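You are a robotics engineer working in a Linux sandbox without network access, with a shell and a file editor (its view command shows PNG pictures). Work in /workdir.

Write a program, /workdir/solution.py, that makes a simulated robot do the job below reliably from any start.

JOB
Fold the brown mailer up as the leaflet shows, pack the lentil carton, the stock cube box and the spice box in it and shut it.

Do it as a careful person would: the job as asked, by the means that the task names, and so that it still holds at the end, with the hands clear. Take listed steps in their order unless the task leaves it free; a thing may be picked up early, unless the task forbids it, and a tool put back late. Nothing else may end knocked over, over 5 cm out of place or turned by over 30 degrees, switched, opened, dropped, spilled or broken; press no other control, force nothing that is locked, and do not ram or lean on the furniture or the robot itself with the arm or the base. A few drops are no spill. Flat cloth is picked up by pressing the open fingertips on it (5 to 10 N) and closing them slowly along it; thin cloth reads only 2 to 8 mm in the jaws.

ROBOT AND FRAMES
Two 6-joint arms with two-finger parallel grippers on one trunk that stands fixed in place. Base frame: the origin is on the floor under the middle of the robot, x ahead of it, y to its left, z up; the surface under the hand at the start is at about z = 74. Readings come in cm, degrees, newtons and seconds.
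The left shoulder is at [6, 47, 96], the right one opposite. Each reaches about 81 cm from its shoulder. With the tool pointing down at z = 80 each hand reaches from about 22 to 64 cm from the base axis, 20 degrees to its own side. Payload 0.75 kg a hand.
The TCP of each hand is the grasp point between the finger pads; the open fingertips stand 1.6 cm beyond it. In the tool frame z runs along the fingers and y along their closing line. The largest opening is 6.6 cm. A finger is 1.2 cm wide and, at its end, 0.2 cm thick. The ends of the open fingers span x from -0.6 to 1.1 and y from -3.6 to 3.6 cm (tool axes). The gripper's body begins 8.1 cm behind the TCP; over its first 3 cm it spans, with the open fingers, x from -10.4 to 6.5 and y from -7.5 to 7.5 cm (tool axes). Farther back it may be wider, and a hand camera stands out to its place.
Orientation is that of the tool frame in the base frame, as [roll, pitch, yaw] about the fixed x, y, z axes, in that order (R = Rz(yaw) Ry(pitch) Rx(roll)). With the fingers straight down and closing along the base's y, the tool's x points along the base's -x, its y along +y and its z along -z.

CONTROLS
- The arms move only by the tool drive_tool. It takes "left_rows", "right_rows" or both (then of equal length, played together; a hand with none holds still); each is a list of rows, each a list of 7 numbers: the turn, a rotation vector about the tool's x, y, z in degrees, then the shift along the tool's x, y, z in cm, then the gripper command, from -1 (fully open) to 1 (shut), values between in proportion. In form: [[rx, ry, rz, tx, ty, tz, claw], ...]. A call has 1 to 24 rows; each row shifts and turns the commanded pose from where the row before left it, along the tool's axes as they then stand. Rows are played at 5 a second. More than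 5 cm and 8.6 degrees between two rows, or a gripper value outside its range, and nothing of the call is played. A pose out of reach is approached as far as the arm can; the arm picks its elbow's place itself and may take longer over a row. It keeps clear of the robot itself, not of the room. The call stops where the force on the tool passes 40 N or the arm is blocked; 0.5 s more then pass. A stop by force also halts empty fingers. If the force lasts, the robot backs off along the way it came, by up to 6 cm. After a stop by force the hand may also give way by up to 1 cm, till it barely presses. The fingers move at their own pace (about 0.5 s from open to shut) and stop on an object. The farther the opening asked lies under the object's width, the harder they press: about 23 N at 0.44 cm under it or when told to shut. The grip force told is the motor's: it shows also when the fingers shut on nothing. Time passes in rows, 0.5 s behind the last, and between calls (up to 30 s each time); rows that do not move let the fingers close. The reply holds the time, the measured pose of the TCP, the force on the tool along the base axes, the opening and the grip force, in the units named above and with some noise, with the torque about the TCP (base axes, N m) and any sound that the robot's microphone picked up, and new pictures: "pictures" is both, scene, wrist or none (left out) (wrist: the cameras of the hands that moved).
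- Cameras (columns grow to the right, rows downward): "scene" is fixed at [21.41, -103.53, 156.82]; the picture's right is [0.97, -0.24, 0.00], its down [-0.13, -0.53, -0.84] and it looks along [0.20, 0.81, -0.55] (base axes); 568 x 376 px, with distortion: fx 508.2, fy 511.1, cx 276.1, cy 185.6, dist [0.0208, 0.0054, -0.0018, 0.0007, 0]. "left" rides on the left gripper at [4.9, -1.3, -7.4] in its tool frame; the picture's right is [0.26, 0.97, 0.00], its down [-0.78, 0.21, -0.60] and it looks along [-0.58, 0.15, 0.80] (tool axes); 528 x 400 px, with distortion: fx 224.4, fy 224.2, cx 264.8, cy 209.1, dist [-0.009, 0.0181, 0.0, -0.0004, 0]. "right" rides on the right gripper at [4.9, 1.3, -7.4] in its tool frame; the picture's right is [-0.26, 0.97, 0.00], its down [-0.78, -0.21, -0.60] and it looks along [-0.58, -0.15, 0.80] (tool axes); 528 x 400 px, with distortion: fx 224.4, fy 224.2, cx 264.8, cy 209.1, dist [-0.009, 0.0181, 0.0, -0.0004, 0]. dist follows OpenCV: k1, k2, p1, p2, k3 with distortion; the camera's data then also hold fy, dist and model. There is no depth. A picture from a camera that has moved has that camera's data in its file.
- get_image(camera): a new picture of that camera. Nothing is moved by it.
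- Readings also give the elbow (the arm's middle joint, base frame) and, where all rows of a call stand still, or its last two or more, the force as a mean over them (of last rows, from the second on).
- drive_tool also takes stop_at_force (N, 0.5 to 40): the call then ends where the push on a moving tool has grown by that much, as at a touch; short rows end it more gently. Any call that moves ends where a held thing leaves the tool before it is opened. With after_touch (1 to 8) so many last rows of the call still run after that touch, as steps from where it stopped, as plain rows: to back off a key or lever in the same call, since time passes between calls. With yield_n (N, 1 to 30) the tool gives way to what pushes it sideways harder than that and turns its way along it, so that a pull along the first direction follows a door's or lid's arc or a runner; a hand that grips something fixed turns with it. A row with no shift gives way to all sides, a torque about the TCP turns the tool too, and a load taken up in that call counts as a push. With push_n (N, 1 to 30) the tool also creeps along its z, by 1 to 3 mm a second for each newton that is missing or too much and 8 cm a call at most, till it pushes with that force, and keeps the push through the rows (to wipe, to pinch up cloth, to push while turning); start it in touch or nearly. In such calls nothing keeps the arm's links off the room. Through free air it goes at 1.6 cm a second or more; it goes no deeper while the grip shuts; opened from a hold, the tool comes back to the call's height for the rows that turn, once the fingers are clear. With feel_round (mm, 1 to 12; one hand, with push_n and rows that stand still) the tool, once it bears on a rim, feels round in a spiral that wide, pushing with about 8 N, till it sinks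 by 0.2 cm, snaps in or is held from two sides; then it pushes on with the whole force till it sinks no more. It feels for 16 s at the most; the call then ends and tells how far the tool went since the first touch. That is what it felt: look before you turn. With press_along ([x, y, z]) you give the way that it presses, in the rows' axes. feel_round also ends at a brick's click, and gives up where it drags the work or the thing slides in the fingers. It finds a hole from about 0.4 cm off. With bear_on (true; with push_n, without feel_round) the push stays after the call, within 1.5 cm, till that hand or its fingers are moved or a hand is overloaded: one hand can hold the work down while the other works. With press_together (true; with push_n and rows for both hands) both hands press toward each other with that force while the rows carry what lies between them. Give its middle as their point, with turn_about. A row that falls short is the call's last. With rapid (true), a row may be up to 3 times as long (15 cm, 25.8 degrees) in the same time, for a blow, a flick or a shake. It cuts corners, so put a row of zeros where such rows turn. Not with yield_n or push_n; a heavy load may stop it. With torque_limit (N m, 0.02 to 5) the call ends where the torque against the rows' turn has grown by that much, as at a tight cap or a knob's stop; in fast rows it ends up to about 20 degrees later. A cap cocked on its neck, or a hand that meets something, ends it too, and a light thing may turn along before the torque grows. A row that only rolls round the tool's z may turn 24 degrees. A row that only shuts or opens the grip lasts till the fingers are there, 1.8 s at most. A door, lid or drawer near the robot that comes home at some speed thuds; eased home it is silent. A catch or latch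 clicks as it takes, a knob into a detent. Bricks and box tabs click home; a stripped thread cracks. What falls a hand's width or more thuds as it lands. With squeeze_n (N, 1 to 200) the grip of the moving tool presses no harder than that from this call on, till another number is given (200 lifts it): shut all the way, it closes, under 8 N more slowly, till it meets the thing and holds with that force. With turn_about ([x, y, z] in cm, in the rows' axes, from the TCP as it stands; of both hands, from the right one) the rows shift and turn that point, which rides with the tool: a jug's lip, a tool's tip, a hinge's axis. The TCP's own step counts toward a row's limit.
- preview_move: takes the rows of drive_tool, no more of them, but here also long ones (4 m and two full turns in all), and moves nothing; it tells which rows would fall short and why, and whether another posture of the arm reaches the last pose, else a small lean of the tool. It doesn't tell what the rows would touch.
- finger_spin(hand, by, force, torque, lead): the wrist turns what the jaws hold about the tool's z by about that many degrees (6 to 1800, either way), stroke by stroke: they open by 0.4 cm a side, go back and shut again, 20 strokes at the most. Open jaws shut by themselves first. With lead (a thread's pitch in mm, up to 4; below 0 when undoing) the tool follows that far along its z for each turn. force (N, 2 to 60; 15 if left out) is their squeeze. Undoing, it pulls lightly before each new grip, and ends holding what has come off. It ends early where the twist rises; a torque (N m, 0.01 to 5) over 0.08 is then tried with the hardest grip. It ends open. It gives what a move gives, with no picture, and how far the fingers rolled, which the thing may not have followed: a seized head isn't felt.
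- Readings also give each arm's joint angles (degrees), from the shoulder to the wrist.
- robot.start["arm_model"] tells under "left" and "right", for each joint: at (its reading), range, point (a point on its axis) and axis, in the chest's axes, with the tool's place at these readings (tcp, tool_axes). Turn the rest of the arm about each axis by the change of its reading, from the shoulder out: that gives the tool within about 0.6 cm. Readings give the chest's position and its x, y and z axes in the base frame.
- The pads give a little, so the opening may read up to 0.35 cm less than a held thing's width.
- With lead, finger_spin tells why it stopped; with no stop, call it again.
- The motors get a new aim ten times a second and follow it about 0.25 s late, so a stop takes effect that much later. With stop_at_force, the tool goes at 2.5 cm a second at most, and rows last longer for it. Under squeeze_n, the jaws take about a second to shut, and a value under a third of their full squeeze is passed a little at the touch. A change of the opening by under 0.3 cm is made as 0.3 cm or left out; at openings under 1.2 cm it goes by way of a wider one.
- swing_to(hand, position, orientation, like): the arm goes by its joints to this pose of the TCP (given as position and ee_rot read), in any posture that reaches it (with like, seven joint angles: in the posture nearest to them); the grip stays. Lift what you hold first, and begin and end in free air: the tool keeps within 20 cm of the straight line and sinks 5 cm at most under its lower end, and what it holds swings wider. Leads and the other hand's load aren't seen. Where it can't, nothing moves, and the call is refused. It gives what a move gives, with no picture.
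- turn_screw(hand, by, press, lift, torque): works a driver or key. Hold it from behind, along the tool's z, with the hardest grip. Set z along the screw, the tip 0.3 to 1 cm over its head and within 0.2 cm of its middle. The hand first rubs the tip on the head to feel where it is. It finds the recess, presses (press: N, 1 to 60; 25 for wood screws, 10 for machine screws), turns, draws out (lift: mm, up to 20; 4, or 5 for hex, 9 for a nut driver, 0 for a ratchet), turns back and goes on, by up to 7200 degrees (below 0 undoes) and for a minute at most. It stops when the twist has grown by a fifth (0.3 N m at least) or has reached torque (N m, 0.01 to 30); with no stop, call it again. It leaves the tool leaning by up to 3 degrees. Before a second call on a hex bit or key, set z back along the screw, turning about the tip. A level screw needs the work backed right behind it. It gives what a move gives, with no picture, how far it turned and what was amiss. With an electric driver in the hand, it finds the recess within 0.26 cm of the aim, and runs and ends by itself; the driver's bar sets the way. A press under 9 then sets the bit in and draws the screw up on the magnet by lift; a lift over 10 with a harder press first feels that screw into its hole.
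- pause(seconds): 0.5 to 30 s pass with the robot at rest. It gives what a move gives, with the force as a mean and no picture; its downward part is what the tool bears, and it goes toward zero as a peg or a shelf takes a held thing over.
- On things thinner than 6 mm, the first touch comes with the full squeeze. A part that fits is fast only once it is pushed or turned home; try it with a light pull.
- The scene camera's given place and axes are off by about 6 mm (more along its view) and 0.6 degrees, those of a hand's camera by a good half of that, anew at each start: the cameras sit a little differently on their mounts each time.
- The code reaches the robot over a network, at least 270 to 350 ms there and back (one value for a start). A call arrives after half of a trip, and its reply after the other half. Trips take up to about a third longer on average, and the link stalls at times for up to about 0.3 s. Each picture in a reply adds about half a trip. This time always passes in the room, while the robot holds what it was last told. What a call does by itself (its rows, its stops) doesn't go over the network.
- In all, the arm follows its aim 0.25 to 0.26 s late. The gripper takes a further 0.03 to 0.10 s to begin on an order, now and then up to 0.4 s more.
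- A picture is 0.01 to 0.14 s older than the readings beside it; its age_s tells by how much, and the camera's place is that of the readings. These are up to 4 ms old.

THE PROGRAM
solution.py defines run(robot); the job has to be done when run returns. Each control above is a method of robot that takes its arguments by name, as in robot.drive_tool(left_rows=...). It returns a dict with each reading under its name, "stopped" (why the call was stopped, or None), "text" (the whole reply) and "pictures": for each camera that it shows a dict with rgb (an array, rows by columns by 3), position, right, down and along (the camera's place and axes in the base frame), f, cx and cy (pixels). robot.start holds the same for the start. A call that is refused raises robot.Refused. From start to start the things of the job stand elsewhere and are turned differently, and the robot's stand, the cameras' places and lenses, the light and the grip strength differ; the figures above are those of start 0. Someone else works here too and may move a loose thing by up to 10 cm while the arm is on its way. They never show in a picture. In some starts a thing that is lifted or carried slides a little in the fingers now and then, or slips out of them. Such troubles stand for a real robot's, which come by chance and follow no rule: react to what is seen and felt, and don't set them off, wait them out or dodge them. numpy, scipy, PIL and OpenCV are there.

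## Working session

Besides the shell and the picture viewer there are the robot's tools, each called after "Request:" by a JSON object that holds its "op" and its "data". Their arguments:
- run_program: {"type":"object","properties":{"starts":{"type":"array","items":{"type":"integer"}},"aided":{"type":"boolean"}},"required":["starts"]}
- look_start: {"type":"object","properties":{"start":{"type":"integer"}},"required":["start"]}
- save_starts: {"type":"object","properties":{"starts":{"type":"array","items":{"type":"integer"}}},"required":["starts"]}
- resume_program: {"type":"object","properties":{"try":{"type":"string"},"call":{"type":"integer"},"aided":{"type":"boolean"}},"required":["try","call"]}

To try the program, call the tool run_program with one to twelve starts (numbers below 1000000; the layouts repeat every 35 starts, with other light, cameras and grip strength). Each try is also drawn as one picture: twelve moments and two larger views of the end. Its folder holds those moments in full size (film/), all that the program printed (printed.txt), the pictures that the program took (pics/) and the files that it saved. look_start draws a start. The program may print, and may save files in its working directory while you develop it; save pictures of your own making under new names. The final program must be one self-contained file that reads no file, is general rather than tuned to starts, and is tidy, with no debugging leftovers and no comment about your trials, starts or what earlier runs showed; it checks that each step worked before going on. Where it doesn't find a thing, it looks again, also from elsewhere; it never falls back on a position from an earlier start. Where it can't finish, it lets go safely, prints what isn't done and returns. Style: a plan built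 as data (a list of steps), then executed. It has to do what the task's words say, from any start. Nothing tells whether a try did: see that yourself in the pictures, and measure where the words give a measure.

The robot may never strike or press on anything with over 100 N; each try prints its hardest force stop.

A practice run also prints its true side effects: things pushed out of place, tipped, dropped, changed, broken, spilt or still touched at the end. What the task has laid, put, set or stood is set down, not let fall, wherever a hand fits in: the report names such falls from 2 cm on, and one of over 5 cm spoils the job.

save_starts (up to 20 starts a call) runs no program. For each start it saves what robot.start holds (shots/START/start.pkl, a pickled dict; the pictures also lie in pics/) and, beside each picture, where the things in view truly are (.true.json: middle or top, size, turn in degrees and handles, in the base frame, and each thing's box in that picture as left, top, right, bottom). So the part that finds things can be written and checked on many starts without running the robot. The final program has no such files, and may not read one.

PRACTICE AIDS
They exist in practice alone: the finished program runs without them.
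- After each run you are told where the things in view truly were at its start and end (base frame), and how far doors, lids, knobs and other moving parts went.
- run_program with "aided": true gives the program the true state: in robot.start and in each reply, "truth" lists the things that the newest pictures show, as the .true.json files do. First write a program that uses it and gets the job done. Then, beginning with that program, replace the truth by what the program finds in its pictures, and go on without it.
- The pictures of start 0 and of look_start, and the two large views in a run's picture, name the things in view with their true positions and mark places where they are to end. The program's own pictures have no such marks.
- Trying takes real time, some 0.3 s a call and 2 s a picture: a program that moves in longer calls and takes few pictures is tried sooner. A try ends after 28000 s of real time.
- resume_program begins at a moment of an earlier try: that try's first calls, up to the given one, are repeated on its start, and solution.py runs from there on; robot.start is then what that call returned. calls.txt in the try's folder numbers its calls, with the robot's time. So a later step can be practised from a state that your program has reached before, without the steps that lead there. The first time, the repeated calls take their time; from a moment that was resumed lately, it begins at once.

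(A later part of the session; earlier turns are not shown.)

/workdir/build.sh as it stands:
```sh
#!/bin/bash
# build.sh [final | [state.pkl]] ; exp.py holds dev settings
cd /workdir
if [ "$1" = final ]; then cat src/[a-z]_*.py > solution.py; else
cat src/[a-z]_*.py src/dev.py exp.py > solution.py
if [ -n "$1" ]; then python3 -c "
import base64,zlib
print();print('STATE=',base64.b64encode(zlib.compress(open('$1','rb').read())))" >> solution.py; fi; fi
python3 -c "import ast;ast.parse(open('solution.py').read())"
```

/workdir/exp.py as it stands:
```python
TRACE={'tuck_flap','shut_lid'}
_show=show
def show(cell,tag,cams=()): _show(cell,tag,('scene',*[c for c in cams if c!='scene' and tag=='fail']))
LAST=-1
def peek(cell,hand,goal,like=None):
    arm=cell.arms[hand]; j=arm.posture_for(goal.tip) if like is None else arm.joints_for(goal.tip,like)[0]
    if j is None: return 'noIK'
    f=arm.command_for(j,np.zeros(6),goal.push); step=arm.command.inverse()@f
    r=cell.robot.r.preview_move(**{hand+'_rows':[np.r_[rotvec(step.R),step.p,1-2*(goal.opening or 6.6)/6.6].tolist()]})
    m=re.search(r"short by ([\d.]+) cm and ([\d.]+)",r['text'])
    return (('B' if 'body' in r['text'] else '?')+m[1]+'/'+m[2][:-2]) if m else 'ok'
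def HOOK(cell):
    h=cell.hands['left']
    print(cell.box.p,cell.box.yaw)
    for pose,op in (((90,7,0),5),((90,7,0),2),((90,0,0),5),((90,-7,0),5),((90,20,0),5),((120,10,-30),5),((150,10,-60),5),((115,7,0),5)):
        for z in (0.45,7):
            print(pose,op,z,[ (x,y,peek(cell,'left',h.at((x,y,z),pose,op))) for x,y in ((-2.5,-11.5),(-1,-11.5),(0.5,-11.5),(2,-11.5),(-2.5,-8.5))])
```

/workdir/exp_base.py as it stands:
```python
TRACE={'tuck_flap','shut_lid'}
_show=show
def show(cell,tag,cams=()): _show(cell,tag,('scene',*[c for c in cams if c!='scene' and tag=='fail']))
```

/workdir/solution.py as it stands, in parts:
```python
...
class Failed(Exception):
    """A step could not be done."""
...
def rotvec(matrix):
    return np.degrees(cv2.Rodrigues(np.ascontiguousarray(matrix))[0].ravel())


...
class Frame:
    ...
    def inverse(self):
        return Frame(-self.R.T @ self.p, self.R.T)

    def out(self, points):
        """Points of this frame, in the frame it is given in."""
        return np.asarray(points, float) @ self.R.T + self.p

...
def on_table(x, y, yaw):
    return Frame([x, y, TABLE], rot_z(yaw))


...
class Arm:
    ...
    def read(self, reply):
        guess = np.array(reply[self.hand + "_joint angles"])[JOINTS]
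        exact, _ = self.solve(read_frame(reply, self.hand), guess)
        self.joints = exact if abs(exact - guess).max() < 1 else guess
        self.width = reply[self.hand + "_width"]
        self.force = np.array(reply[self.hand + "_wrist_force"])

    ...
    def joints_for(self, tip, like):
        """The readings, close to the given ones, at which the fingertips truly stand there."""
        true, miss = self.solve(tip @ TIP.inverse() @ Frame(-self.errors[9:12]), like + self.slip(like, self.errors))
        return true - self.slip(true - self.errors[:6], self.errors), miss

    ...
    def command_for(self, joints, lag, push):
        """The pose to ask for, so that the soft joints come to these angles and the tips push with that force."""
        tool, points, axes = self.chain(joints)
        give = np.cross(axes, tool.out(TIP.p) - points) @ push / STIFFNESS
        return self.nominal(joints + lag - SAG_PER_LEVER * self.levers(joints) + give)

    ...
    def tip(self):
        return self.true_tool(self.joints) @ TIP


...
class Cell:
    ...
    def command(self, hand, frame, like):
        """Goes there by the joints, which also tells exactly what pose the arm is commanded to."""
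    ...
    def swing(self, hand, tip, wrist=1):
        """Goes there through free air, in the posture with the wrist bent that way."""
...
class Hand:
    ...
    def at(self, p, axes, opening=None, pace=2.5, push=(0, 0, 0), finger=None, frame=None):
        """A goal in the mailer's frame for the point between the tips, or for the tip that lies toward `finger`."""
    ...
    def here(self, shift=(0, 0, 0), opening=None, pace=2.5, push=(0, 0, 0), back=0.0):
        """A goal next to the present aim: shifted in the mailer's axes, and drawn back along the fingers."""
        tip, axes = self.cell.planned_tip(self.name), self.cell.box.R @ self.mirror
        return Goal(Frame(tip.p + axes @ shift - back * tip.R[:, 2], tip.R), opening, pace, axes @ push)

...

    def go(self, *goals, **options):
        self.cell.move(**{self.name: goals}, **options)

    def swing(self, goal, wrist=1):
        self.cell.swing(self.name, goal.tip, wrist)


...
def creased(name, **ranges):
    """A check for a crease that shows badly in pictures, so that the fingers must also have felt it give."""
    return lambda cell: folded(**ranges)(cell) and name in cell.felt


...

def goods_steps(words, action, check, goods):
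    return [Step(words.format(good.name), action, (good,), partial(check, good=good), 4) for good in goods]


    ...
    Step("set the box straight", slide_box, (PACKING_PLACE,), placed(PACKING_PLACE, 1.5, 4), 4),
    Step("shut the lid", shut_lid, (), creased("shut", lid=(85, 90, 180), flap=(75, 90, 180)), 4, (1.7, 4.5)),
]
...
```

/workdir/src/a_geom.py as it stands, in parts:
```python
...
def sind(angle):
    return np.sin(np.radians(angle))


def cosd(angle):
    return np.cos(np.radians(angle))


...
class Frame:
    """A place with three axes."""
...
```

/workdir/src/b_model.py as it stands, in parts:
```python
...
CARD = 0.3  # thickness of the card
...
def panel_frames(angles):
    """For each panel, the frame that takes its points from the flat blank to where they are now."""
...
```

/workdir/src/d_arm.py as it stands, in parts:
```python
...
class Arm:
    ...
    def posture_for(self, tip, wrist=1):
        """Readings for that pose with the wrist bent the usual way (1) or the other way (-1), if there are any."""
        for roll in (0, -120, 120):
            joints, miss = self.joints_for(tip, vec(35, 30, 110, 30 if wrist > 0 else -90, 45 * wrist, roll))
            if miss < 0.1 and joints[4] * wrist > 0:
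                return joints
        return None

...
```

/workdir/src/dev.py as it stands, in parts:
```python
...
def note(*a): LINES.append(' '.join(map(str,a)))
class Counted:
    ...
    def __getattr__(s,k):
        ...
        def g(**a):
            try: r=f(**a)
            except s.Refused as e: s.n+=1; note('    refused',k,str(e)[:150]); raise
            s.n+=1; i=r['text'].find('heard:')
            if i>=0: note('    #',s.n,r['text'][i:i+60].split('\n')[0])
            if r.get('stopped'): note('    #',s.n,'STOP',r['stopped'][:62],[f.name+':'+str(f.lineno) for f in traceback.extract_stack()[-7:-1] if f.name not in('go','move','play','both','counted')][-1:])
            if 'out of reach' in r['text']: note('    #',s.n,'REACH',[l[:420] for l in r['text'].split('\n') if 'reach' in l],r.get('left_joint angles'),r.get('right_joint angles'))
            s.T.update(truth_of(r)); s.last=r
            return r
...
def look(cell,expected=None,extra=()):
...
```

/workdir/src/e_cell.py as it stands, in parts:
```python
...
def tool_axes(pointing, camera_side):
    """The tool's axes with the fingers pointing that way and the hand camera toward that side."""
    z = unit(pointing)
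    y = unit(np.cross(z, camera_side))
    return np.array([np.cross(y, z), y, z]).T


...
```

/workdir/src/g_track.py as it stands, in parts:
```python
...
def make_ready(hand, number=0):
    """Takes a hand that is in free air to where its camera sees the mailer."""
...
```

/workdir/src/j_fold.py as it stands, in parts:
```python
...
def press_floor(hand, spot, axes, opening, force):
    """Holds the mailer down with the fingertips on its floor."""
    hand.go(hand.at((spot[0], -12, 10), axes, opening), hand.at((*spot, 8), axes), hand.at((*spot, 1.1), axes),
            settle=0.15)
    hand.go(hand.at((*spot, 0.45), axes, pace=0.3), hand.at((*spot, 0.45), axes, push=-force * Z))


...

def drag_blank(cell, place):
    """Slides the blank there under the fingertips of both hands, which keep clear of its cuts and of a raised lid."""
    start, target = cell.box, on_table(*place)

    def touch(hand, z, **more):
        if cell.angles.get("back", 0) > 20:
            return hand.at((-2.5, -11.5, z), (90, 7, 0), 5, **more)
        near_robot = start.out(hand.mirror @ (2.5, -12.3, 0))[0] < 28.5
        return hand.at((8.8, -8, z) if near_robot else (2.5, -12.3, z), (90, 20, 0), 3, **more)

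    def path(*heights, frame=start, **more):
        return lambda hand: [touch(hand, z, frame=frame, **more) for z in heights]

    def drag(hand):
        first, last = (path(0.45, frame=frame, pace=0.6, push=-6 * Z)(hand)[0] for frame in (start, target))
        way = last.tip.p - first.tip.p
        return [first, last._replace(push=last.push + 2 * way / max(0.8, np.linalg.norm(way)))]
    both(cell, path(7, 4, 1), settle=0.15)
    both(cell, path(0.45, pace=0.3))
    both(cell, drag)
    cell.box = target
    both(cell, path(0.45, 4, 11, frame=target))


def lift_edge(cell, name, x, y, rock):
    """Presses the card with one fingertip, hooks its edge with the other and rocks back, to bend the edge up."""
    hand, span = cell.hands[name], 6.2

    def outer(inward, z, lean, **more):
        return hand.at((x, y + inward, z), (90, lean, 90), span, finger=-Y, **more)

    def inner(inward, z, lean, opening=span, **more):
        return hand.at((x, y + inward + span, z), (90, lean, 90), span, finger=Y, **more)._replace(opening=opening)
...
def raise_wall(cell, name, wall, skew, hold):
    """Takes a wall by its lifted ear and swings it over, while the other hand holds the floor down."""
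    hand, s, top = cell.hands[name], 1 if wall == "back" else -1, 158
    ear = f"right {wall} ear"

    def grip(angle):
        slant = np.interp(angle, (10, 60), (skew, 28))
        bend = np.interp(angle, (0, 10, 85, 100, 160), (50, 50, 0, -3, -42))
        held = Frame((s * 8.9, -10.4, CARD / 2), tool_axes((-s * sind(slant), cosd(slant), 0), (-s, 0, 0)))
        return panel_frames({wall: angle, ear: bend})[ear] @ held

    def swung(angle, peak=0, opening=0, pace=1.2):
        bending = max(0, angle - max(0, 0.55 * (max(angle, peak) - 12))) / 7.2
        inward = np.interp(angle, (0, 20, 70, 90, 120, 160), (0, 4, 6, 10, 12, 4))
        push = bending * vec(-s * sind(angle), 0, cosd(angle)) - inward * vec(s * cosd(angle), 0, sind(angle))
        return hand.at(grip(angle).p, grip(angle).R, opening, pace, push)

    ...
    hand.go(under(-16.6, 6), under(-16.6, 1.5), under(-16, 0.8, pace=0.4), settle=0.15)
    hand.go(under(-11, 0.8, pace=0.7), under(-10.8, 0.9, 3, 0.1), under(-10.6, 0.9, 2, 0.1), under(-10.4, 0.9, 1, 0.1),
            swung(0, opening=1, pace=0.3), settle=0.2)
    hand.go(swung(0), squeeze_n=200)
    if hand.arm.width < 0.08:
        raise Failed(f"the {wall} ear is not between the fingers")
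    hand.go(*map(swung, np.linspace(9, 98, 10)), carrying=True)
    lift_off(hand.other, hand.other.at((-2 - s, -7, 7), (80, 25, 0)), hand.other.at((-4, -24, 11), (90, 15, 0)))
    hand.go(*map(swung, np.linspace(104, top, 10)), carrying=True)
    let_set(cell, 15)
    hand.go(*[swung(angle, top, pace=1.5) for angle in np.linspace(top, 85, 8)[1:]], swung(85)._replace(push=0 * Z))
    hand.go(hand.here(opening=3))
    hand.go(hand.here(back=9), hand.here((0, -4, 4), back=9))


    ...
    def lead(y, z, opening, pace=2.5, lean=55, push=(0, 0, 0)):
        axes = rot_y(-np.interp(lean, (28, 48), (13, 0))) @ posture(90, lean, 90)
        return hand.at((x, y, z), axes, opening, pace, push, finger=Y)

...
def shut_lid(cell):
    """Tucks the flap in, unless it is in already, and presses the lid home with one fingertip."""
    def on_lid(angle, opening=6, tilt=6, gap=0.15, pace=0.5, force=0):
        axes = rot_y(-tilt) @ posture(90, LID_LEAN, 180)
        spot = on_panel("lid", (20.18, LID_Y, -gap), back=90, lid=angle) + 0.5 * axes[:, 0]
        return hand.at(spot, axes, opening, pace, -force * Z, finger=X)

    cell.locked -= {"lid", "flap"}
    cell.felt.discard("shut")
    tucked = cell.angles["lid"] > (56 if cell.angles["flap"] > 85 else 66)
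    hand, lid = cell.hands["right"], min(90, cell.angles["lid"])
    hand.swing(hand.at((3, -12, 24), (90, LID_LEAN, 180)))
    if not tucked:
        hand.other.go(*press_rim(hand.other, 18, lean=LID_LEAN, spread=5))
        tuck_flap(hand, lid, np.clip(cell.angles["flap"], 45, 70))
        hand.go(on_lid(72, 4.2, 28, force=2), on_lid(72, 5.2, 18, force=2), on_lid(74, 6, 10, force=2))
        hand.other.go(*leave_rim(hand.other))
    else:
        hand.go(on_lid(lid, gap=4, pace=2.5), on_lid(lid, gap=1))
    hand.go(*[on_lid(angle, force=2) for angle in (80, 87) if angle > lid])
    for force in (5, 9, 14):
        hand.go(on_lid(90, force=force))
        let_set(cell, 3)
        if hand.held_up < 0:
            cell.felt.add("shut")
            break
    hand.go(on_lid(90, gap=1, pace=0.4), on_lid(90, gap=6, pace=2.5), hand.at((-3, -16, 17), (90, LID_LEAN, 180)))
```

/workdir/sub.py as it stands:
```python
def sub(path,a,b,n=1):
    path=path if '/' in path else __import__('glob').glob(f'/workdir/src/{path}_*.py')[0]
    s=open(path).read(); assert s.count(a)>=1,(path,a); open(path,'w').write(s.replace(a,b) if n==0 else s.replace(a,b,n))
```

```bash
cd /workdir && sed -n '/^def fold_ears/,/^def fold_wing/p' src/j_fold.py; cat sub.py
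```

```text
def fold_ears(cell, name):
    """Sweeps this side's ears in with the shut fingers."""
    hand, first, top = cell.hands[name], -20, 166
    press_floor(hand.other, (-1.5, -4), (90, 20, 0), 3.6, 14)
    for wall, s, headings in (("back", 1, (100, 88, 72, 64)), ("front", -1, (85, 90, 102, 114))):
        ear = f"right {wall} ear"

        def behind(angle, gap=0.3, out=4.0, pace=2.5):
            spot = panel_frames({wall: cell.angles[wall], ear: angle})[ear].out((s * 8.5, -9.5 - out, -gap))
            axes = (np.interp(angle, (0, 90, 140, 170), headings), np.interp(angle, (0, 90), (42, 54)), 0)
            return hand.at(spot, axes, 0, pace)
        if cell.angles.get(f"{name} {wall} ear", 0) < 55:
            start = behind(first, 1.6, 7)
            hand.go(hand.at((0, -21, 12), (90, 45, 0), 0), start._replace(tip=Frame(6 * Z) @ start.tip), start,
                    behind(first, 1.3), *[behind(angle, pace=1) for angle in np.linspace(first, top, 9)])
            let_set(cell, 3)
            hand.go(*[behind(angle, pace=1.5) for angle in np.linspace(top, 60, 5)],
                    behind(55, 1.5), hand.at((s * 3, -17, 9), (90, 45, 0)))
    hand.go(hand.at((0, -21, 12), (90, 45, 0)))
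    leave_floor(hand.other)


def square_walls(cell):
    """Pushes the front and back walls upright, where the ears' friction on the floor keeps them."""
    hand = cell.hands["left"]
    press_floor(hand.other, (-1.8, -4.5), (90, 18, -90), 0, 16)
    axes = (75, 45, 0)
    hand.go(hand.at((-9, -16, 12), axes, 0), hand.at((-10, -8, 8), axes), hand.at((-9, -7.5, 4.5), axes),
            hand.at((-5.9, -7.5, 4.5), axes, pace=0.5), hand.at((-8, -7.5, 4.5), axes, pace=0.3),
            hand.at((-9, -16, 10), axes))
    axes = (100, 50, 0)
    hand.go(hand.at((12, -19, 11), axes), hand.at((12, -11.5, 11), axes), hand.at((5.6, -11.5, 11), axes, pace=0.5),
            hand.at((9.5, -11.5, 11), axes, pace=0.3), hand.at((10, -19, 11), axes),
            hand.at((-1, -22, 13), (90, 45, 0)))
    leave_floor(hand.other)


def roll_side(cell, name):
    """Lifts the side, rolls it over the ears and presses its tabs into the floor."""
    hand, holder, x = cell.hands[name], cell.hands[name].other, -3.3
    rim_stands = cell.angles.get(holder.name + " outer", 0) > 80
    all_tabs = 4 if rim_stands else 2

    def scoop(y, z, pace=2.5):
        return hand.at((0, y, z), (90, 55, 90), 5, pace, finger=-Z)

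    def raised(outer, inner):
        return scoop(*on_panel("right inner", (0, -19.92, -0.1), right_outer=outer, right_top=inner,
                               right_inner=inner)[1:], pace=1)

    def lead(y, z, opening, pace=2.5, lean=55, push=(0, 0, 0)):
        axes = rot_y(-np.interp(lean, (28, 48), (13, 0))) @ posture(90, lean, 90)
        return hand.at((x, y, z), axes, opening, pace, push, finger=Y)

    def astride(y, z, lean=0):
        return lead(y, z, (y + 10) / cosd(lean), 1, lean)

    def press_home():
        """Squeezes the two walls together, lower down if the tabs stick on the floor, and presses them into it."""
        hand.go(lead(-8.5, 2, 1.9, 0.3, 0))
        hand.go(hand.here(opening=0), squeeze_n=12)
        if hand.arm.width > 1.2:
            hand.go(astride(-7.7, 2), astride(-7.7, 1)._replace(pace=0.3), squeeze_n=200)
            hand.go(lead(-8.5, 1, 1.5, 0.3, 0), lead(-9.5, 1, 0, 0.2, 0))
            let_set(cell, 2)
        else:
            hand.go(hand.here(-0.7 * Z, 0, 0.15, -15 * Z))
            hand.go(hand.here())
            hand.go(hand.here(opening=1.5), squeeze_n=200)

    if rim_stands:
        holder.go(*press_rim(holder, 22))
    else:
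        press_floor(holder, (-1.8, -4.5), (90, 18, -90), 0, 16)
    hand.swing(hand.at((-1, -22, 14), (90, 45, 90)))
    if cell.angles.get(name + " outer", 0) < 38:
        hand.go(scoop(-23.5, 7), scoop(-23.5, 1.8), scoop(-23, 0.75, 0.4), settle=0.15)
        hand.go(scoop(-20, 0.75, 0.6), raised(10, 12), raised(22, 12), raised(40, 12), raised(64, 16), raised(40, 11),
                scoop(-22, 5.5), scoop(-23, 7))
        hand.go(lead(-23, 6.5, 0), lead(-19, 6, 0), lead(-14.5, 7, 0, 1), lead(-11.5, 7.6, 0, 0.8),
                lead(-10.6, 7.8, 1.5, 0.8))
        hand.go(lead(-9.4, 7.9, 2.5, 0.5), lead(-8.4, 7.7, 3, 0.5))
    else:
        hand.go(lead(-17, 7.9, 5.5), lead(-13, 7.9, 5.5, 1), lead(-9.5, 8.6, 5, 0.6), lead(-7.2, 8.2, 5, 0.4))
    hand.go(lead(-7.3, 6.8, 3.9, 0.4, 46), lead(-7.3, 5.4, 3.9, 0.3, 46, -8 * Z))
    let_set(cell, 5)
    if rim_stands and holder.fingertip(Y)[2] < RIM - 0.6:
        raise Failed("the box has slid from under the holding hand")
    if hand.fingertip(Y)[2] > 5.9:
        raise Failed(f"the {name} side does not fold in")
    hand.go(*[astride(*spot) for spot in ((-7.3, 5.1, 46), (-7, 4.8, 40), (-6.5, 4.4, 30), (-6, 3.9, 20),
                                          (-5.7, 3.3, 10), (-5.6, 2.7))])
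    let_set(cell, 3)
    hand.go(*[astride(*spot) for spot in ((-5.8, 2.1), (-6.1, 1.5), (-6.5, 1.1), (-6.9, 1), (-7.3, 1), (-7.7, 1.2),
                                          (-8.1, 1.4), (-8.5, 1.7))])
    for _ in range(6):
        with suppress(Stopped):
            holder.go(holder.here(push=(-8 if rim_stands else -16) * Z))
            press_home()
        if cell.clicks >= all_tabs:
            break
    hand.go(hand.here(opening=2.5 if cell.clicks >= all_tabs - 1 else WIDEST), squeeze_n=200)
    hand.go(hand.here(7.5 * Z, pace=1.5))
    hand.go(hand.at((-3.5, -16, 11), (90, 35, 90)), hand.at((-3.5, -18, 13), (90, 35, 0)))
    if cell.clicks < all_tabs:
        hand.go(*press_rim(hand, 15))
        hand.go(*leave_rim(hand))
    if cell.clicks >= all_tabs:
        cell.felt.add(name + " tabs")
    if rim_stands:
        holder.go(*leave_rim(holder))
    else:
        leave_floor(holder)


def seat_sides(cell):
    both(cell, lambda hand: press_rim(hand, 15))
    both(cell, leave_rim)


def slide_box(cell, place):
    """Slides the open box there with the fingertips on its rims, or on the side that still lies flat."""
    def contact(hand, height, pace=2.5, push=0):
        if cell.angles.get(hand.name + " outer", 0) > 80:
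            return over_rim(hand, height - 0.2, pace=pace, push=-push * Z)
        return hand.at((-3, -13, 0.4 + height), (90, 30, 0), 0, pace, -push * Z)
    if near(cell.box, on_table(*place), 1, 2.5):
        return
    both(cell, lambda hand: [contact(hand, 4), contact(hand, 1.2)], settle=0.2)
    both(cell, lambda hand: [contact(hand, 0, 0.3), contact(hand, 0, push=4)])
    cell.box = on_table(*place)
    both(cell, lambda hand: [contact(hand, 0, 0.8, 4)])
    both(cell, leave_rim)


FLAP_REST = 60  # the angle that the creased flap keeps


def bend_flap(cell):
    """Takes the tuck flap by its faces and creases it toward the inside."""
    hand, first, top = cell.hands["right"], cell.angles.get("flap", 0), 116
    held = Frame((26.18, -4.6, CARD / 2), tool_axes((-cosd(63), sind(63), 0), (sind(63), cosd(63), 0)))

    def on_flap(lid, flap, opening=0, back=0, **more):
        pose = panel_frames({"back": 90, "lid": lid, "flap": flap})["flap"] @ held @ Frame(-back * Z)
        return hand.at(pose.p, pose.R, opening, **more)

    hand.other.go(*press_rim(hand.other, 12))
    hand.swing(on_flap(0, first, back=8))
    hand.go(on_flap(0, first, 5, back=8), on_flap(0, first, 5))
    hand.go(on_flap(0, first))
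    if hand.arm.width < 0.08:
        raise Failed("the flap is not between the fingers")
    hand.go(*[on_flap(min(angle / 3, 3), angle, pace=1.5, push=1.2 * X) for angle in np.linspace(first, top, 9)[1:]])
    let_set(cell, 2)
    if hand.arm.width < 0.08:
        raise Failed("the flap has slid out of the fingers")
    cell.locked.add("flap")
    cell.felt.add("flap")
    hand.go(*[on_flap(2, angle, pace=1.5) for angle in np.linspace(top, 62, 5)[1:]])
    hand.go(on_flap(2, 62, 3))
    hand.go(on_flap(2, 62, 3, back=6), hand.here((-3, -8, 0), back=6))
    hand.other.go(*leave_rim(hand.other))


def fold_wing(cell, name):
def sub(path,a,b,n=1):
    path=path if '/' in path else __import__('glob').glob(f'/workdir/src/{path}_*.py')[0]
    s=open(path).read(); assert s.count(a)>=1,(path,a); open(path,'w').write(s.replace(a,b) if n==0 else s.replace(a,b,n))
```

```bash
cd /workdir && cp -r src old/src_079 && python3 - <<'E'
from sub import sub
import glob
f=[p for p in glob.glob('src/[a-z]_*.py') if 'def swing(self, goal' in open(p).read()][0]
sub('/workdir/'+f,'''    def go(self, *goals, **options):
''','''    def can_reach(self, goal):
        """Whether the robot, which keeps its hands well off its own body, would go there from here."""
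        arm = self.arm
        joints, _ = arm.joints_for(goal.tip, arm.aim)
        step = arm.command.inverse() @ arm.command_for(joints, arm.lead(arm.lag, arm.aim, joints), goal.push)
        reply = self.cell.robot.preview_move(**{self.name + "_rows": [np.r_[rotvec(step.R), step.p, 1].tolist()]})
        return "short by" not in reply["text"]

    def go(self, *goals, **options):
''')
sub('j','''    hand, s, top = cell.hands[name], 1 if wall == "back" else -1, 158
''','''    hand, s = cell.hands[name], 1 if wall == "back" else -1
''')
sub('j','''    hand.go(*map(swung, np.linspace(104, top, 10)), carrying=True)
''','''    top = next((angle for angle in (158, 153, 148) if hand.can_reach(swung(angle + 2))), 143)
    hand.go(*map(swung, np.linspace(104, top, 10)), carrying=True)
''')
s=open('src/j_fold.py').read()
a=s.index('def drag_blank'); b=s.index('def lift_edge')
s=s[:a]+'''def drag_blank(cell, place):
    """Slides the blank there under the fingertips, which keep clear of its cuts, of a raised lid and of the robot."""
    start, target = cell.box, on_table(*place)
    if cell.angles.get("back", 0) > 20:
        choices, axes, opening, nearest = [(-2.5, -11.5), (0.5, -11.5)], (90, 7, 0), 5, 26.7
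    else:
        choices, axes, opening, nearest = [(2.5, -12.3), (8.8, -8)], (90, 20, 0), 3, 28.5
    spots = {hand: spot for hand in cell.hands.values() for spot in reversed(choices)
             if start.out(hand.mirror @ (*spot, 0))[0] > nearest}
    if not spots:
        raise Failed("the blank lies too close to the robot")

    def path(*heights, frame=start, **more):
        return lambda hand: [hand.at((*spots[hand], z), axes, opening, frame=frame, **more) for z in heights]

    def drag(hand):
        first, last = (path(0.45, frame=frame, pace=0.6, push=-6 * Z)(hand)[0] for frame in (start, target))
        way = last.tip.p - first.tip.p
        return [first, last._replace(push=last.push + 2 * way / max(0.8, np.linalg.norm(way)))]

    def move(path, **options):
        cell.move(**{hand.name: path(hand) for hand in spots}, **options)

    move(path(7, 4, 1), settle=0.15)
    move(path(0.45, pace=0.3))
    move(drag)
    cell.box = target
    move(path(0.45, 4, 11, frame=target))


'''+s[b:]
open('src/j_fold.py','w').write(s)
sub('j','''    hand.go(*[on_lid(angle, force=2) for angle in (80, 87) if angle > lid])
''','''    hand.go(*[on_lid(max(angle, lid), force=2) for angle in (80, 87)])
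''')
sub('k','''def goods_steps(''','''def is_shut(cell):
    """Whether the lid was felt to come home and has stayed down, with no flap sticking out in front."""
    look(cell, {"lid": 90, "flap": 90})
    return "shut" in cell.felt and cell.angles["lid"] > 84 and cell.angles["lid"] + cell.angles["flap"] > 140


def goods_steps(''')
sub('k','creased("shut", lid=(85, 90, 180), flap=(75, 90, 180))','is_shut')
s=open('src/dev.py').read()
s=s.replace("            if 'out of reach' in r['text']:","            if k=='preview_move':\n                if 'short by' in r['text'] or 'PREV' in TRACE: note('    #',s.n,'PREVIEW',r['text'][:300])\n                return r\n            if 'out of reach' in r['text']:")
open('src/dev.py','w').write(s)
E
cp exp_base.py exp.py; echo "LAST=12; TRACE={'PREV'}" >> exp.py; ./build.sh runs/080_start1006/state_9.pkl; grep -n "^def both" -A4 solution.py
```

```text
148:def both_halves(half):
149-    return half + [(x, -y) for x, y in reversed(half)]
150-
151-
152-def make_panels():
--
836:def both(cell, path, **options):
837-    """Moves both hands along the same path, mirrored."""
838-    cell.move(**{name: path(hand) for name, hand in cell.hands.items()}, **options)
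839-
840-# ---------------------------------------------------------------- finding the blank, and calibrating on it
```

Request:
{"op": "resume_program", "data": {"try": "080_start1006", "call": 207, "aided": true}}

```text
start 1006: the program ran to its end; ended at 608 s after 126 calls; force stops 0; side effects: none; picture: runs/083_start1006/film.png
truly, at the start (base frame, cm): brown mailer middle [34.6, 3.7, 74.1], turned -94.0 degrees; lentil carton middle [43.5, 27.6, 74.9], turned -111.0 degrees; brown mailer inside top [35.0, 3.7, 74.3], turned -94.0 degrees; stock cube box middle [54.5, 23.3, 74.9], turned -109.0 degrees; spice box middle [40.7, -23.3, 74.9], turned -104.0 degrees; brown mailer left front ear middle [26.7, 16.3, 74.1], turned to -0.0 degrees (shut 90.0, open 0.0); brown mailer left outer wall middle [35.4, 16.4, 74.1], turned to -0.0 degrees (shut 90.0, open 0.0); brown mailer left wall top middle [35.6, 19.6, 74.1], turned to 0.0 degrees (shut 90.0, open 0.0); brown mailer left inner wall middle [35.9, 22.8, 74.1], turned to 0.0 degrees (shut 90.0, open 0.0); brown mailer right front ear middle [25.1, -7.8, 74.1], turned to -0.0 degrees (shut 90.0, open 0.0); brown mailer front wall middle [25.8, 4.3, 74.1], turned to 0.0 degrees (shut 90.0, open 0.0); brown mailer left back ear middle [44.0, 15.2, 74.1], turned to 0.0 degrees (shut 90.0, open 0.0); brown mailer right outer wall middle [33.7, -9.0, 74.1], turned to -0.0 degrees (shut 90.0, open 0.0); brown mailer right wall top middle [33.5, -12.3, 74.1], turned to 0.0 degrees (shut 90.0, open 0.0); brown mailer right inner wall middle [33.3, -15.4, 74.1], turned to 0.0 degrees (shut 90.0, open 0.0); brown mailer back wall middle [43.4, 3.1, 74.1], turned to -0.0 degrees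 (shut 90.0, open 0.0)
truly, at the end (base frame, cm): brown mailer middle [42.5, 3.8, 74.1], turned -88.0 degrees; lentil carton middle [50.3, 36.3, 74.9], turned -82.0 degrees; brown mailer inside top [42.9, 3.8, 74.3], turned -88.0 degrees; stock cube box middle [55.8, 27.7, 74.9], turned -82.0 degrees; spice box middle [58.3, -22.4, 74.9], turned -91.0 degrees; brown mailer left front ear middle [34.9, 15.5, 76.7], turned to -15.2 degrees (shut 90.0, open 0.0); brown mailer left inner wall middle [41.8, 22.8, 75.0], turned to 16.6 degrees (shut 90.0, open 0.0); brown mailer right inner wall middle [43.2, -15.3, 75.1], turned to 16.4 degrees (shut 90.0, open 0.0); brown mailer right front ear middle [38.8, -5.8, 77.4], turned to 92.1 degrees (shut 90.0, open 0.0); brown mailer left wall top middle [41.9, 19.7, 74.2], turned to 0.2 degrees (shut 90.0, open 0.0); brown mailer right wall top middle [43.0, -12.2, 74.2], turned to 0.6 degrees (shut 90.0, open 0.0); brown mailer left outer wall middle [42.0, 16.5, 74.2], turned to 0.0 degrees (shut 90.0, open 0.0); brown mailer right outer wall middle [42.9, -9.0, 74.2], turned to 0.6 degrees (shut 90.0, open 0.0); brown mailer left lid wing middle [51.7, 14.9, 85.2], turned to 0.4 degrees (shut 90.0, open 0.0); brown mailer right lid wing middle [52.5, -6.7, 85.2], turned to -1.4 degrees (shut 90.0, open 0.0); brown mailer right back ear middle [47.1, -5.4, 77.6], turned to 93.0 degrees (shut 90.0, open 0.0)
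truly, parts that move: brown mailer left front ear turns from 90 (shut) to 0 (open) degrees: -0 at the start, -31.2 to 1.6 on the way, -15.2 at the end; brown mailer left outer wall turns from 90 (shut) to 0 (open) degrees: -0 at the start, -0 to 1.4 on the way, 0 at the end; brown mailer left wall top turns from 90 (shut) to 0 (open) degrees: 0 at the start, 0 to 0.3 on the way, 0.2 at the end; brown mailer left inner wall turns from 90 (shut) to 0 (open) degrees: 0 at the start, 0 to 16.8 on the way, 16.6 at the end; brown mailer right front ear turns from 90 (shut) to 0 (open) degrees: -0 at the start, -36.6 to 159.2 on the way, 92.1 at the end; brown mailer front wall turns from 90 (shut) to 0 (open) degrees: 0 at the start, 0 to 149.1 on the way, 76.6 at the end; brown mailer left back ear turns from 90 (shut) to 0 (open) degrees: 0 at the start, -34.9 to 49 on the way, -7.5 at the end; brown mailer right outer wall turns from 90 (shut) to 0 (open) degrees: -0 at the start, -0 to 2 on the way, 0.6 at the end
done
```

```bash
cd /workdir && cut -c1-400 runs/083_start1006/dev.txt; ./build.sh runs/080_start1006/state_10.pkl
```

```text
9 raise the back wall #207
  try
    # 222 PREVIEW left hand would fall short: row 1 (row 1: the arm would meet the robot's body; short by 0.1 cm and 6.0 degrees; no clear posture reaches the last pose from here; it does with the tool turned by [14.0, 6.0, 1.0] degrees about the base axes)
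    # 223 PREVIEW every row is in reach
  look [34.6  1. ] 20.7 q[0.78] err [0. 0.] -0.2 B=77 lid=7 Lbe=-5/-7 Rbe=-11
10 slide the blank outward #235
  try
  look [41.6  3.6] 4.5 q[0.75] err [-0. -0.] -0.1
  try
  look [42.2  3.9] 2.2 q[0.79] err [ 0.  -0.1] -0.2
11 raise the front wall #267
  try
    refused swing_to it found no way there; nothing moved
  FAILED: it found no way there; nothing moved
   [fail] [ 0.1 -0. ] 0.2 t0 | l [-1.2  0.9  0.6] e[-0.  -0.1  0.1] w3.58 F[ 1. -3. 19.] r [  0.  -26.2  15.9] e[ 0.  -0.2 -0.1] w6.59 F[-6. -4. -1.]
  look [43.   3.7] 2.3 q[0.8] err [ 0.1 -0.1] -0.1 F=-0 Lfe=0/1 Rfe=17/18
  try
    # 295 PREVIEW every row is in reach
  look [42.7  3.9] 2.3 q[0.79] err [-0. -0.] -0.1 F=83 Lfe=-15/-15 Rfe=-6/-8
12 fold the right ears in #307
  try
  look [42.6  3.8] 2.3 q[0.79] err [-0.1 -0.1] -0.1 Rfe=95/92 Rbe=87/93
end #333
done
```

Request:
{"op": "resume_program", "data": {"try": "080_start1006", "call": 231, "aided": true}}

```text
start 1006: the program ran to its end; ended at 575 s after 88 calls; force stops 0; side effects: none; picture: runs/084_start1006/film.png
truly, at the start (base frame, cm): brown mailer middle [34.6, 3.7, 74.1], turned -94.0 degrees; lentil carton middle [43.5, 27.6, 74.9], turned -111.0 degrees; brown mailer inside top [35.0, 3.7, 74.3], turned -94.0 degrees; stock cube box middle [54.5, 23.3, 74.9], turned -109.0 degrees; spice box middle [40.7, -23.3, 74.9], turned -104.0 degrees; brown mailer left front ear middle [26.7, 16.3, 74.1], turned to -0.0 degrees (shut 90.0, open 0.0); brown mailer left outer wall middle [35.4, 16.4, 74.1], turned to -0.0 degrees (shut 90.0, open 0.0); brown mailer left wall top middle [35.6, 19.6, 74.1], turned to 0.0 degrees (shut 90.0, open 0.0); brown mailer left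 inner wall middle [35.9, 22.8, 74.1], turned to 0.0 degrees (shut 90.0, open 0.0); brown mailer right front ear middle [25.1, -7.8, 74.1], turned to -0.0 degrees (shut 90.0, open 0.0); brown mailer front wall middle [25.8, 4.3, 74.1], turned to 0.0 degrees (shut 90.0, open 0.0); brown mailer left back ear middle [44.0, 15.2, 74.1], turned to 0.0 degrees (shut 90.0, open 0.0); brown mailer right outer wall middle [33.7, -9.0, 74.1], turned to -0.0 degrees (shut 90.0, open 0.0); brown mailer right wall top middle [33.5, -12.3, 74.1], turned to 0.0 degrees (shut 90.0, open 0.0); brown mailer right inner wall middle [33.3, -15.4, 74.1], turned to 0.0 degrees (shut 90.0, open 0.0); brown mailer back wall middle [43.4, 3.1, 74.1], turned to -0.0 degrees (shut 90.0, open 0.0)
truly, at the end (base frame, cm): brown mailer middle [41.2, 4.0, 74.1], turned -86.0 degrees; lentil carton middle [50.3, 36.3, 74.9], turned -82.0 degrees; brown mailer inside top [41.6, 4.0, 74.3], turned -86.0 degrees; stock cube box middle [55.8, 27.7, 74.9], turned -82.0 degrees; spice box middle [58.3, -22.4, 74.9], turned -91.0 degrees; brown mailer left inner wall middle [39.9, 23.0, 75.0], turned to 16.3 degrees (shut 90.0, open 0.0); brown mailer left front ear middle [33.1, 15.5, 76.7], turned to -15.8 degrees (shut 90.0, open 0.0); brown mailer right front ear middle [37.8, -5.5, 77.4], turned to 94.4 degrees (shut 90.0, open 0.0); brown mailer right inner wall middle [42.4, -15.0, 75.1], turned to 16.4 degrees (shut 90.0, open 0.0); brown mailer left wall top middle [40.1, 20.0, 74.2], turned to 0.0 degrees (shut 90.0, open 0.0); brown mailer right wall top middle [42.2, -11.9, 74.2], turned to 0.6 degrees (shut 90.0, open 0.0); brown mailer left outer wall middle [40.3, 16.7, 74.2], turned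 to 0.0 degrees (shut 90.0, open 0.0); brown mailer right outer wall middle [42.0, -8.7, 74.2], turned to 0.5 degrees (shut 90.0, open 0.0); brown mailer left lid wing middle [51.2, 15.5, 84.8], turned to 1.2 degrees (shut 90.0, open 0.0); brown mailer right back ear middle [46.5, -5.1, 77.8], turned to 91.6 degrees (shut 90.0, open 0.0); brown mailer left back ear middle [47.8, 16.5, 76.5], turned to -9.2 degrees (shut 90.0, open 0.0)
truly, parts that move: brown mailer left front ear turns from 90 (shut) to 0 (open) degrees: -0 at the start, -32.1 to 0.6 on the way, -15.8 at the end; brown mailer left outer wall turns from 90 (shut) to 0 (open) degrees: -0 at the start, -0 to 0.6 on the way, 0 at the end; brown mailer left wall top turns from 90 (shut) to 0 (open) degrees: 0 at the start, 0 to 0.1 on the way, 0 at the end; brown mailer left inner wall turns from 90 (shut) to 0 (open) degrees: 0 at the start, 0 to 16.4 on the way, 16.3 at the end; brown mailer right front ear turns from 90 (shut) to 0 (open) degrees: -0 at the start, -37 to 163.2 on the way, 94.4 at the end; brown mailer front wall turns from 90 (shut) to 0 (open) degrees: 0 at the start, 0 to 149.3 on the way, 76.9 at the end; brown mailer left back ear turns from 90 (shut) to 0 (open) degrees: 0 at the start, -9.4 to 0 on the way, -9.2 at the end; brown mailer right outer wall turns from 90 (shut) to 0 (open) degrees: -0 at the start, -0 to 2.2 on the way, 0.5 at the end
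done
```

```bash
cd /workdir && cut -c1-400 runs/084_start1006/dev.txt
```

```text
10 slide the blank outward #231
  try
  look [35.1  3.9] 25.1 q[0.76] err [ 0.1 -0. ] -0.4
  try
  look [40.9  4. ] 7.1 q[0.78] err [-0. -0.] -0.5
  try
  look [41.8  3.9] 3.0 q[0.76] err [-0. -0.] -0.5
11 raise the front wall #273
  try
    # 284 PREVIEW every row is in reach
  look [41.3  4.2] 4.2 q[0.77] err [-0. -0.] -0.4 F=83 Lfe=-15/-16 Rfe=-7/-9
12 fold the right ears in #296
  try
  look [41.3  4. ] 4.3 q[0.82] err [-0.1 -0.1] -0.3 Rfe=93/94 Rbe=85/92
end #319
done
```

```bash
cd /workdir && cp exp_base.py exp.py && cat >> exp.py <<'E'
LAST=-1; TRACE=set()
def HOOK(cell):
    hand=cell.hands['right']; s=-1
    press_floor(hand.other,(-1.2,-1),(82,20,0),3.6,22)
    held=Frame((s*8.9,-10.4,CARD/2),tool_axes((-s*sind(5),cosd(5),0),(-s,0,0)))
    R=(panel_frames({'front':0,'right front ear':50})['right front ear']@held).R
    for a,b in (((0,-26,16),(-6,-21,14)),((0,-26,16),(-6,-21,14)),((0,-26,16),(-6,-21,14)),((0,-26,16),(-7,-21,14)),((0,-26,16),(-5,-21,14)),((0,-26,16),(-6,-22,16)),((0,-26,16),(-6,-24,14)),((0,-26,16),(-6,-21,18)),((0,-26,16),(-6,-21,12)),((0,-26,20),(-6,-21,14)),((0,-29,16),(-6,-21,14)),((-4,-26,16),(-6,-21,14))):
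        hand.go(hand.at(a,(60,0,0))); t=cell.reply['time_s']; j0=hand.arm.joints
        try: hand.swing(hand.at(b,R),wrist=-1); r=f"ok {cell.reply['time_s']-t:.1f}s"
        except cell.robot.Refused as e: r='REFUSED'
        print(a,b,r,j0,hand.arm.posture_for(hand.at(b,R).tip,-1))
        if r!='REFUSED':
            try: hand.swing(hand.at((0,-26,16),(60,0,0)))
            except cell.robot.Refused: print('back refused'); make_ready(hand)
E
./build.sh runs/083_start1006/state_11.pkl
```

```text
(no output)
```

Request:
{"op": "resume_program", "data": {"try": "083_start1006", "call": 267, "aided": true}}

```text
start 1006: the program ran to its end; ended at 560 s after 39 calls; force stops 0; side effects: soup box is still touched; picture: runs/085_start1006/film.png
truly, at the start (base frame, cm): brown mailer middle [34.6, 3.7, 74.1], turned -94.0 degrees; lentil carton middle [43.5, 27.6, 74.9], turned -111.0 degrees; brown mailer inside top [35.0, 3.7, 74.3], turned -94.0 degrees; stock cube box middle [54.5, 23.3, 74.9], turned -109.0 degrees; spice box middle [40.7, -23.3, 74.9], turned -104.0 degrees; brown mailer left front ear middle [26.7, 16.3, 74.1], turned to -0.0 degrees (shut 90.0, open 0.0); brown mailer left outer wall middle [35.4, 16.4, 74.1], turned to -0.0 degrees (shut 90.0, open 0.0); brown mailer left wall top middle [35.6, 19.6, 74.1], turned to 0.0 degrees (shut 90.0, open 0.0); brown mailer left inner wall middle [35.9, 22.8, 74.1], turned to 0.0 degrees (shut 90.0, open 0.0); brown mailer right front ear middle [25.1, -7.8, 74.1], turned to -0.0 degrees (shut 90.0, open 0.0); brown mailer front wall middle [25.8, 4.3, 74.1], turned to 0.0 degrees (shut 90.0, open 0.0); brown mailer left back ear middle [44.0, 15.2, 74.1], turned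 to 0.0 degrees (shut 90.0, open 0.0); brown mailer right outer wall middle [33.7, -9.0, 74.1], turned to -0.0 degrees (shut 90.0, open 0.0); brown mailer right wall top middle [33.5, -12.3, 74.1], turned to 0.0 degrees (shut 90.0, open 0.0); brown mailer right inner wall middle [33.3, -15.4, 74.1], turned to 0.0 degrees (shut 90.0, open 0.0); brown mailer back wall middle [43.4, 3.1, 74.1], turned to -0.0 degrees (shut 90.0, open 0.0)
truly, at the end (base frame, cm): brown mailer middle [42.0, 3.9, 74.1], turned -88.0 degrees; lentil carton middle [50.3, 36.3, 74.9], turned -82.0 degrees; brown mailer inside top [42.4, 3.9, 74.3], turned -88.0 degrees; stock cube box middle [55.8, 27.7, 74.9], turned -82.0 degrees; spice box middle [58.3, -22.4, 74.9], turned -91.0 degrees; brown mailer front wall middle [33.2, 3.6, 74.2], turned to 0.2 degrees (shut 90.0, open 0.0); brown mailer back wall middle [48.3, 4.1, 77.0], turned to 80.5 degrees (shut 90.0, open 0.0); brown mailer left outer wall middle [41.5, 16.6, 74.2], turned to 0.0 degrees (shut 90.0, open 0.0); brown mailer lid middle [49.8, 4.1, 85.5], turned to -0.5 degrees (shut 90.0, open 0.0); brown mailer left front ear middle [32.9, 15.7, 74.2], turned to 1.1 degrees (shut 90.0, open 0.0); brown mailer left back ear middle [48.3, 16.2, 76.8], turned to -7.4 degrees (shut 90.0, open 0.0); brown mailer right outer wall middle [42.4, -8.9, 74.1], turned to 0.0 degrees (shut 90.0, open 0.0); brown mailer left wall top middle [41.4, 19.9, 74.2], turned to 0.3 degrees (shut 90.0, open 0.0); brown mailer right front ear middle [33.7, -8.4, 75.0], turned to 18.4 degrees (shut 90.0, open 0.0); brown mailer right back ear middle [49.2, -7.9, 76.8], turned to -12.0 degrees (shut 90.0, open 0.0); brown mailer left lid wing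 middle [49.5, 15.0, 85.6], turned to 0.4 degrees (shut 90.0, open 0.0)
truly, parts that move: brown mailer left front ear turns from 90 (shut) to 0 (open) degrees: -0 at the start, -0 to 1.6 on the way, 1.1 at the end; brown mailer left outer wall turns from 90 (shut) to 0 (open) degrees: -0 at the start, -0 to 1.4 on the way, 0 at the end; brown mailer left wall top turns from 90 (shut) to 0 (open) degrees: 0 at the start, 0 to 0.3 on the way, 0.3 at the end; brown mailer left inner wall turns from 90 (shut) to 0 (open) degrees: 0 at the start, 0 to 16.8 on the way, 16.8 at the end; brown mailer right front ear turns from 90 (shut) to 0 (open) degrees: -0 at the start, -0 to 18.5 on the way, 18.4 at the end; brown mailer front wall turns from 90 (shut) to 0 (open) degrees: 0 at the start, 0 to 0.3 on the way, 0.2 at the end; brown mailer left back ear turns from 90 (shut) to 0 (open) degrees: 0 at the start, -34.9 to 49 on the way, -7.4 at the end; brown mailer right outer wall turns from 90 (shut) to 0 (open) degrees: -0 at the start, -0 to 0.1 on the way, 0 at the end
(0, -26, 16) (-6, -21, 14) ok 4.3s [ 35.4  22.8  86.8  -4.1  71.8 -24.9] [  29.7   10.4  121.6 -124.9  -37.6  -13.4]
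(0, -26, 16) (-6, -21, 14) ok 3.7s [ 35.7  24.4  86.3  -3.6  72.1 -25. ] [  29.7   10.4  121.6 -124.9  -37.6  -13.4]
(0, -26, 16) (-6, -21, 14) ok 3.4s [ 35.8  22.8  86.5  -3.9  71.8 -24.8] [  29.7   10.4  121.6 -124.9  -37.6  -13.4]
(0, -26, 16) (-7, -21, 14) ok 3.7s [ 35.8  22.8  86.4  -3.6  71.9 -25. ] [  30.5    9.1  123.6 -124.   -36.7  -13.8]
(0, -26, 16) (-5, -21, 14) ok 3.7s [ 35.8  22.9  86.4  -3.9  72.1 -25. ] [  29.    11.8  119.6 -125.7  -38.4  -12.9]
(0, -26, 16) (-6, -22, 16) ok 3.9s [ 35.8  22.9  86.4  -3.8  72.  -24.7] [  28.2    7.2  121.3 -128.7  -40.5   -9.8]
back refused
(0, -26, 16) (-6, -24, 14) ok 3.7s [ 35.   22.7  86.9  -3.7  71.4 -25.1] [  24.9    8.6  124.3 -125.1  -40.2  -17.4]
(0, -26, 16) (-6, -21, 18) ok 3.7s [ 35.8  22.8  86.5  -3.8  71.9 -24.9] [  29.7    5.5  118.8 -132.2  -42.    -3.8]
(0, -26, 16) (-6, -21, 12) ok 3.7s [ 35.8  22.8  86.4  -3.7  72.1 -24.9] [  29.7   13.2  122.6 -120.6  -35.7  -18.8]
(0, -26, 20) (-6, -21, 14) ok 3.7s [ 35.5  20.7  82.1  -3.7  78.6 -25.2] [  29.7   10.4  121.6 -124.9  -37.6  -13.4]
(0, -29, 16) (-6, -21, 14) ok 3.4s [ 32.1  20.4  90.4  -3.6  70.6 -27.8] [  29.7   10.4  121.6 -124.9  -37.6  -13.4]
(-4, -26, 16) (-6, -21, 14) ok 3.5s [ 38.4  16.9  95.8  -3.6  68.5 -22.1] [  29.7   10.4  121.6 -124.9  -37.6  -13.4]
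done
```

```bash
cd /workdir && ls -d runs/06[5-9]* runs/07* | wc -l; for f in runs/06[5-9]*/dev.txt runs/07*/dev.txt; do awk -v f=$f '/^[0-9]+ /{s=$1} /refused/{print f,s,$0}' $f; done | cut -c1-170 | uniq -c; echo; for f in runs/07[5-8]*/dev.txt; do awk -v f=$f '/^[0-9]+ /{s=$1} /FAILED:/{if(s!=29) print s,$0}' $f; done | sed 's/row [0-9]*//; s/[0-9.]* cm//g' | cut -c1-90 | sort -n | uniq -c
```

```text
121
      1 runs/071_start22/dev.txt 11     refused swing_to it found no way there; nothing moved
      1 runs/075_start106/dev.txt 15     refused swing_to it found no way there; nothing moved
      1 runs/076_start106/dev.txt 15     refused swing_to it found no way there; nothing moved
      2 runs/077_start131/dev.txt 15     refused swing_to it found no way there; nothing moved

      1 1   FAILED: stopped in  (left hand): the held thing left the tool; the commanded pose is n
      2 1   FAILED: the lentil carton is no longer where it was
      1 2   FAILED: stopped in  (left hand): the held thing left the tool; the commanded pose is n
      2 2   FAILED: the stock cube box is no longer where it was
      1 3   FAILED: the spice box is no longer where it was
      1 3   FAILED: the spice box is not between the fingers
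      1 5   FAILED: stopped in  (right hand): the force on the tool passed its limit at 40 N (the 
      3 7   FAILED: stopped in  (left hand): the force on the tool passed its limit at 40 N (the r
      1 8   FAILED: stopped in  (left hand): the force on the tool passed its limit at 40 N (the r
      1 15   FAILED: it found no way there; nothing moved
      3 20   FAILED: stopped in  (left hand): the held thing left the tool; the commanded pose is 
      1 21   FAILED: stopped in  (left hand): the held thing left the tool; the commanded pose is 
      1 21   FAILED: the stock cube box is no longer where it was
      1 23   FAILED: the spice box is no longer where it was
```

```bash
cd /workdir && cp exp_base.py exp.py && cat >> exp.py <<'E'
LAST=-1; TRACE=set()
def HOOK(cell):
    hand=cell.hands['right']; s=-1
    held=Frame((s*8.9,-10.4,CARD/2),tool_axes((-s*sind(5),cosd(5),0),(-s,0,0)))
    R=(panel_frames({'front':0,'right front ear':50})['right front ear']@held).R
    rng=np.random.default_rng(0); out=[]
    def go(goal,wrist):
        for k in range(5):
            try: hand.swing(goal,wrist); out.append(k); return True
            except cell.robot.Refused: pass
        out.append('X')
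    hand.go(hand.at((0,-26,16),(60,0,0)))
    for i in range(45):
        go(hand.at((-6,-22,15)+rng.uniform(-1,1,3),R),-1)
        if not go(hand.at((0,-26,16),(60,0,0)),1): make_ready(hand); hand.go(hand.at((0,-26,16),(60,0,0)))
    print(*out)
E
./build.sh runs/083_start1006/state_11.pkl
```

```text
(no output)
```

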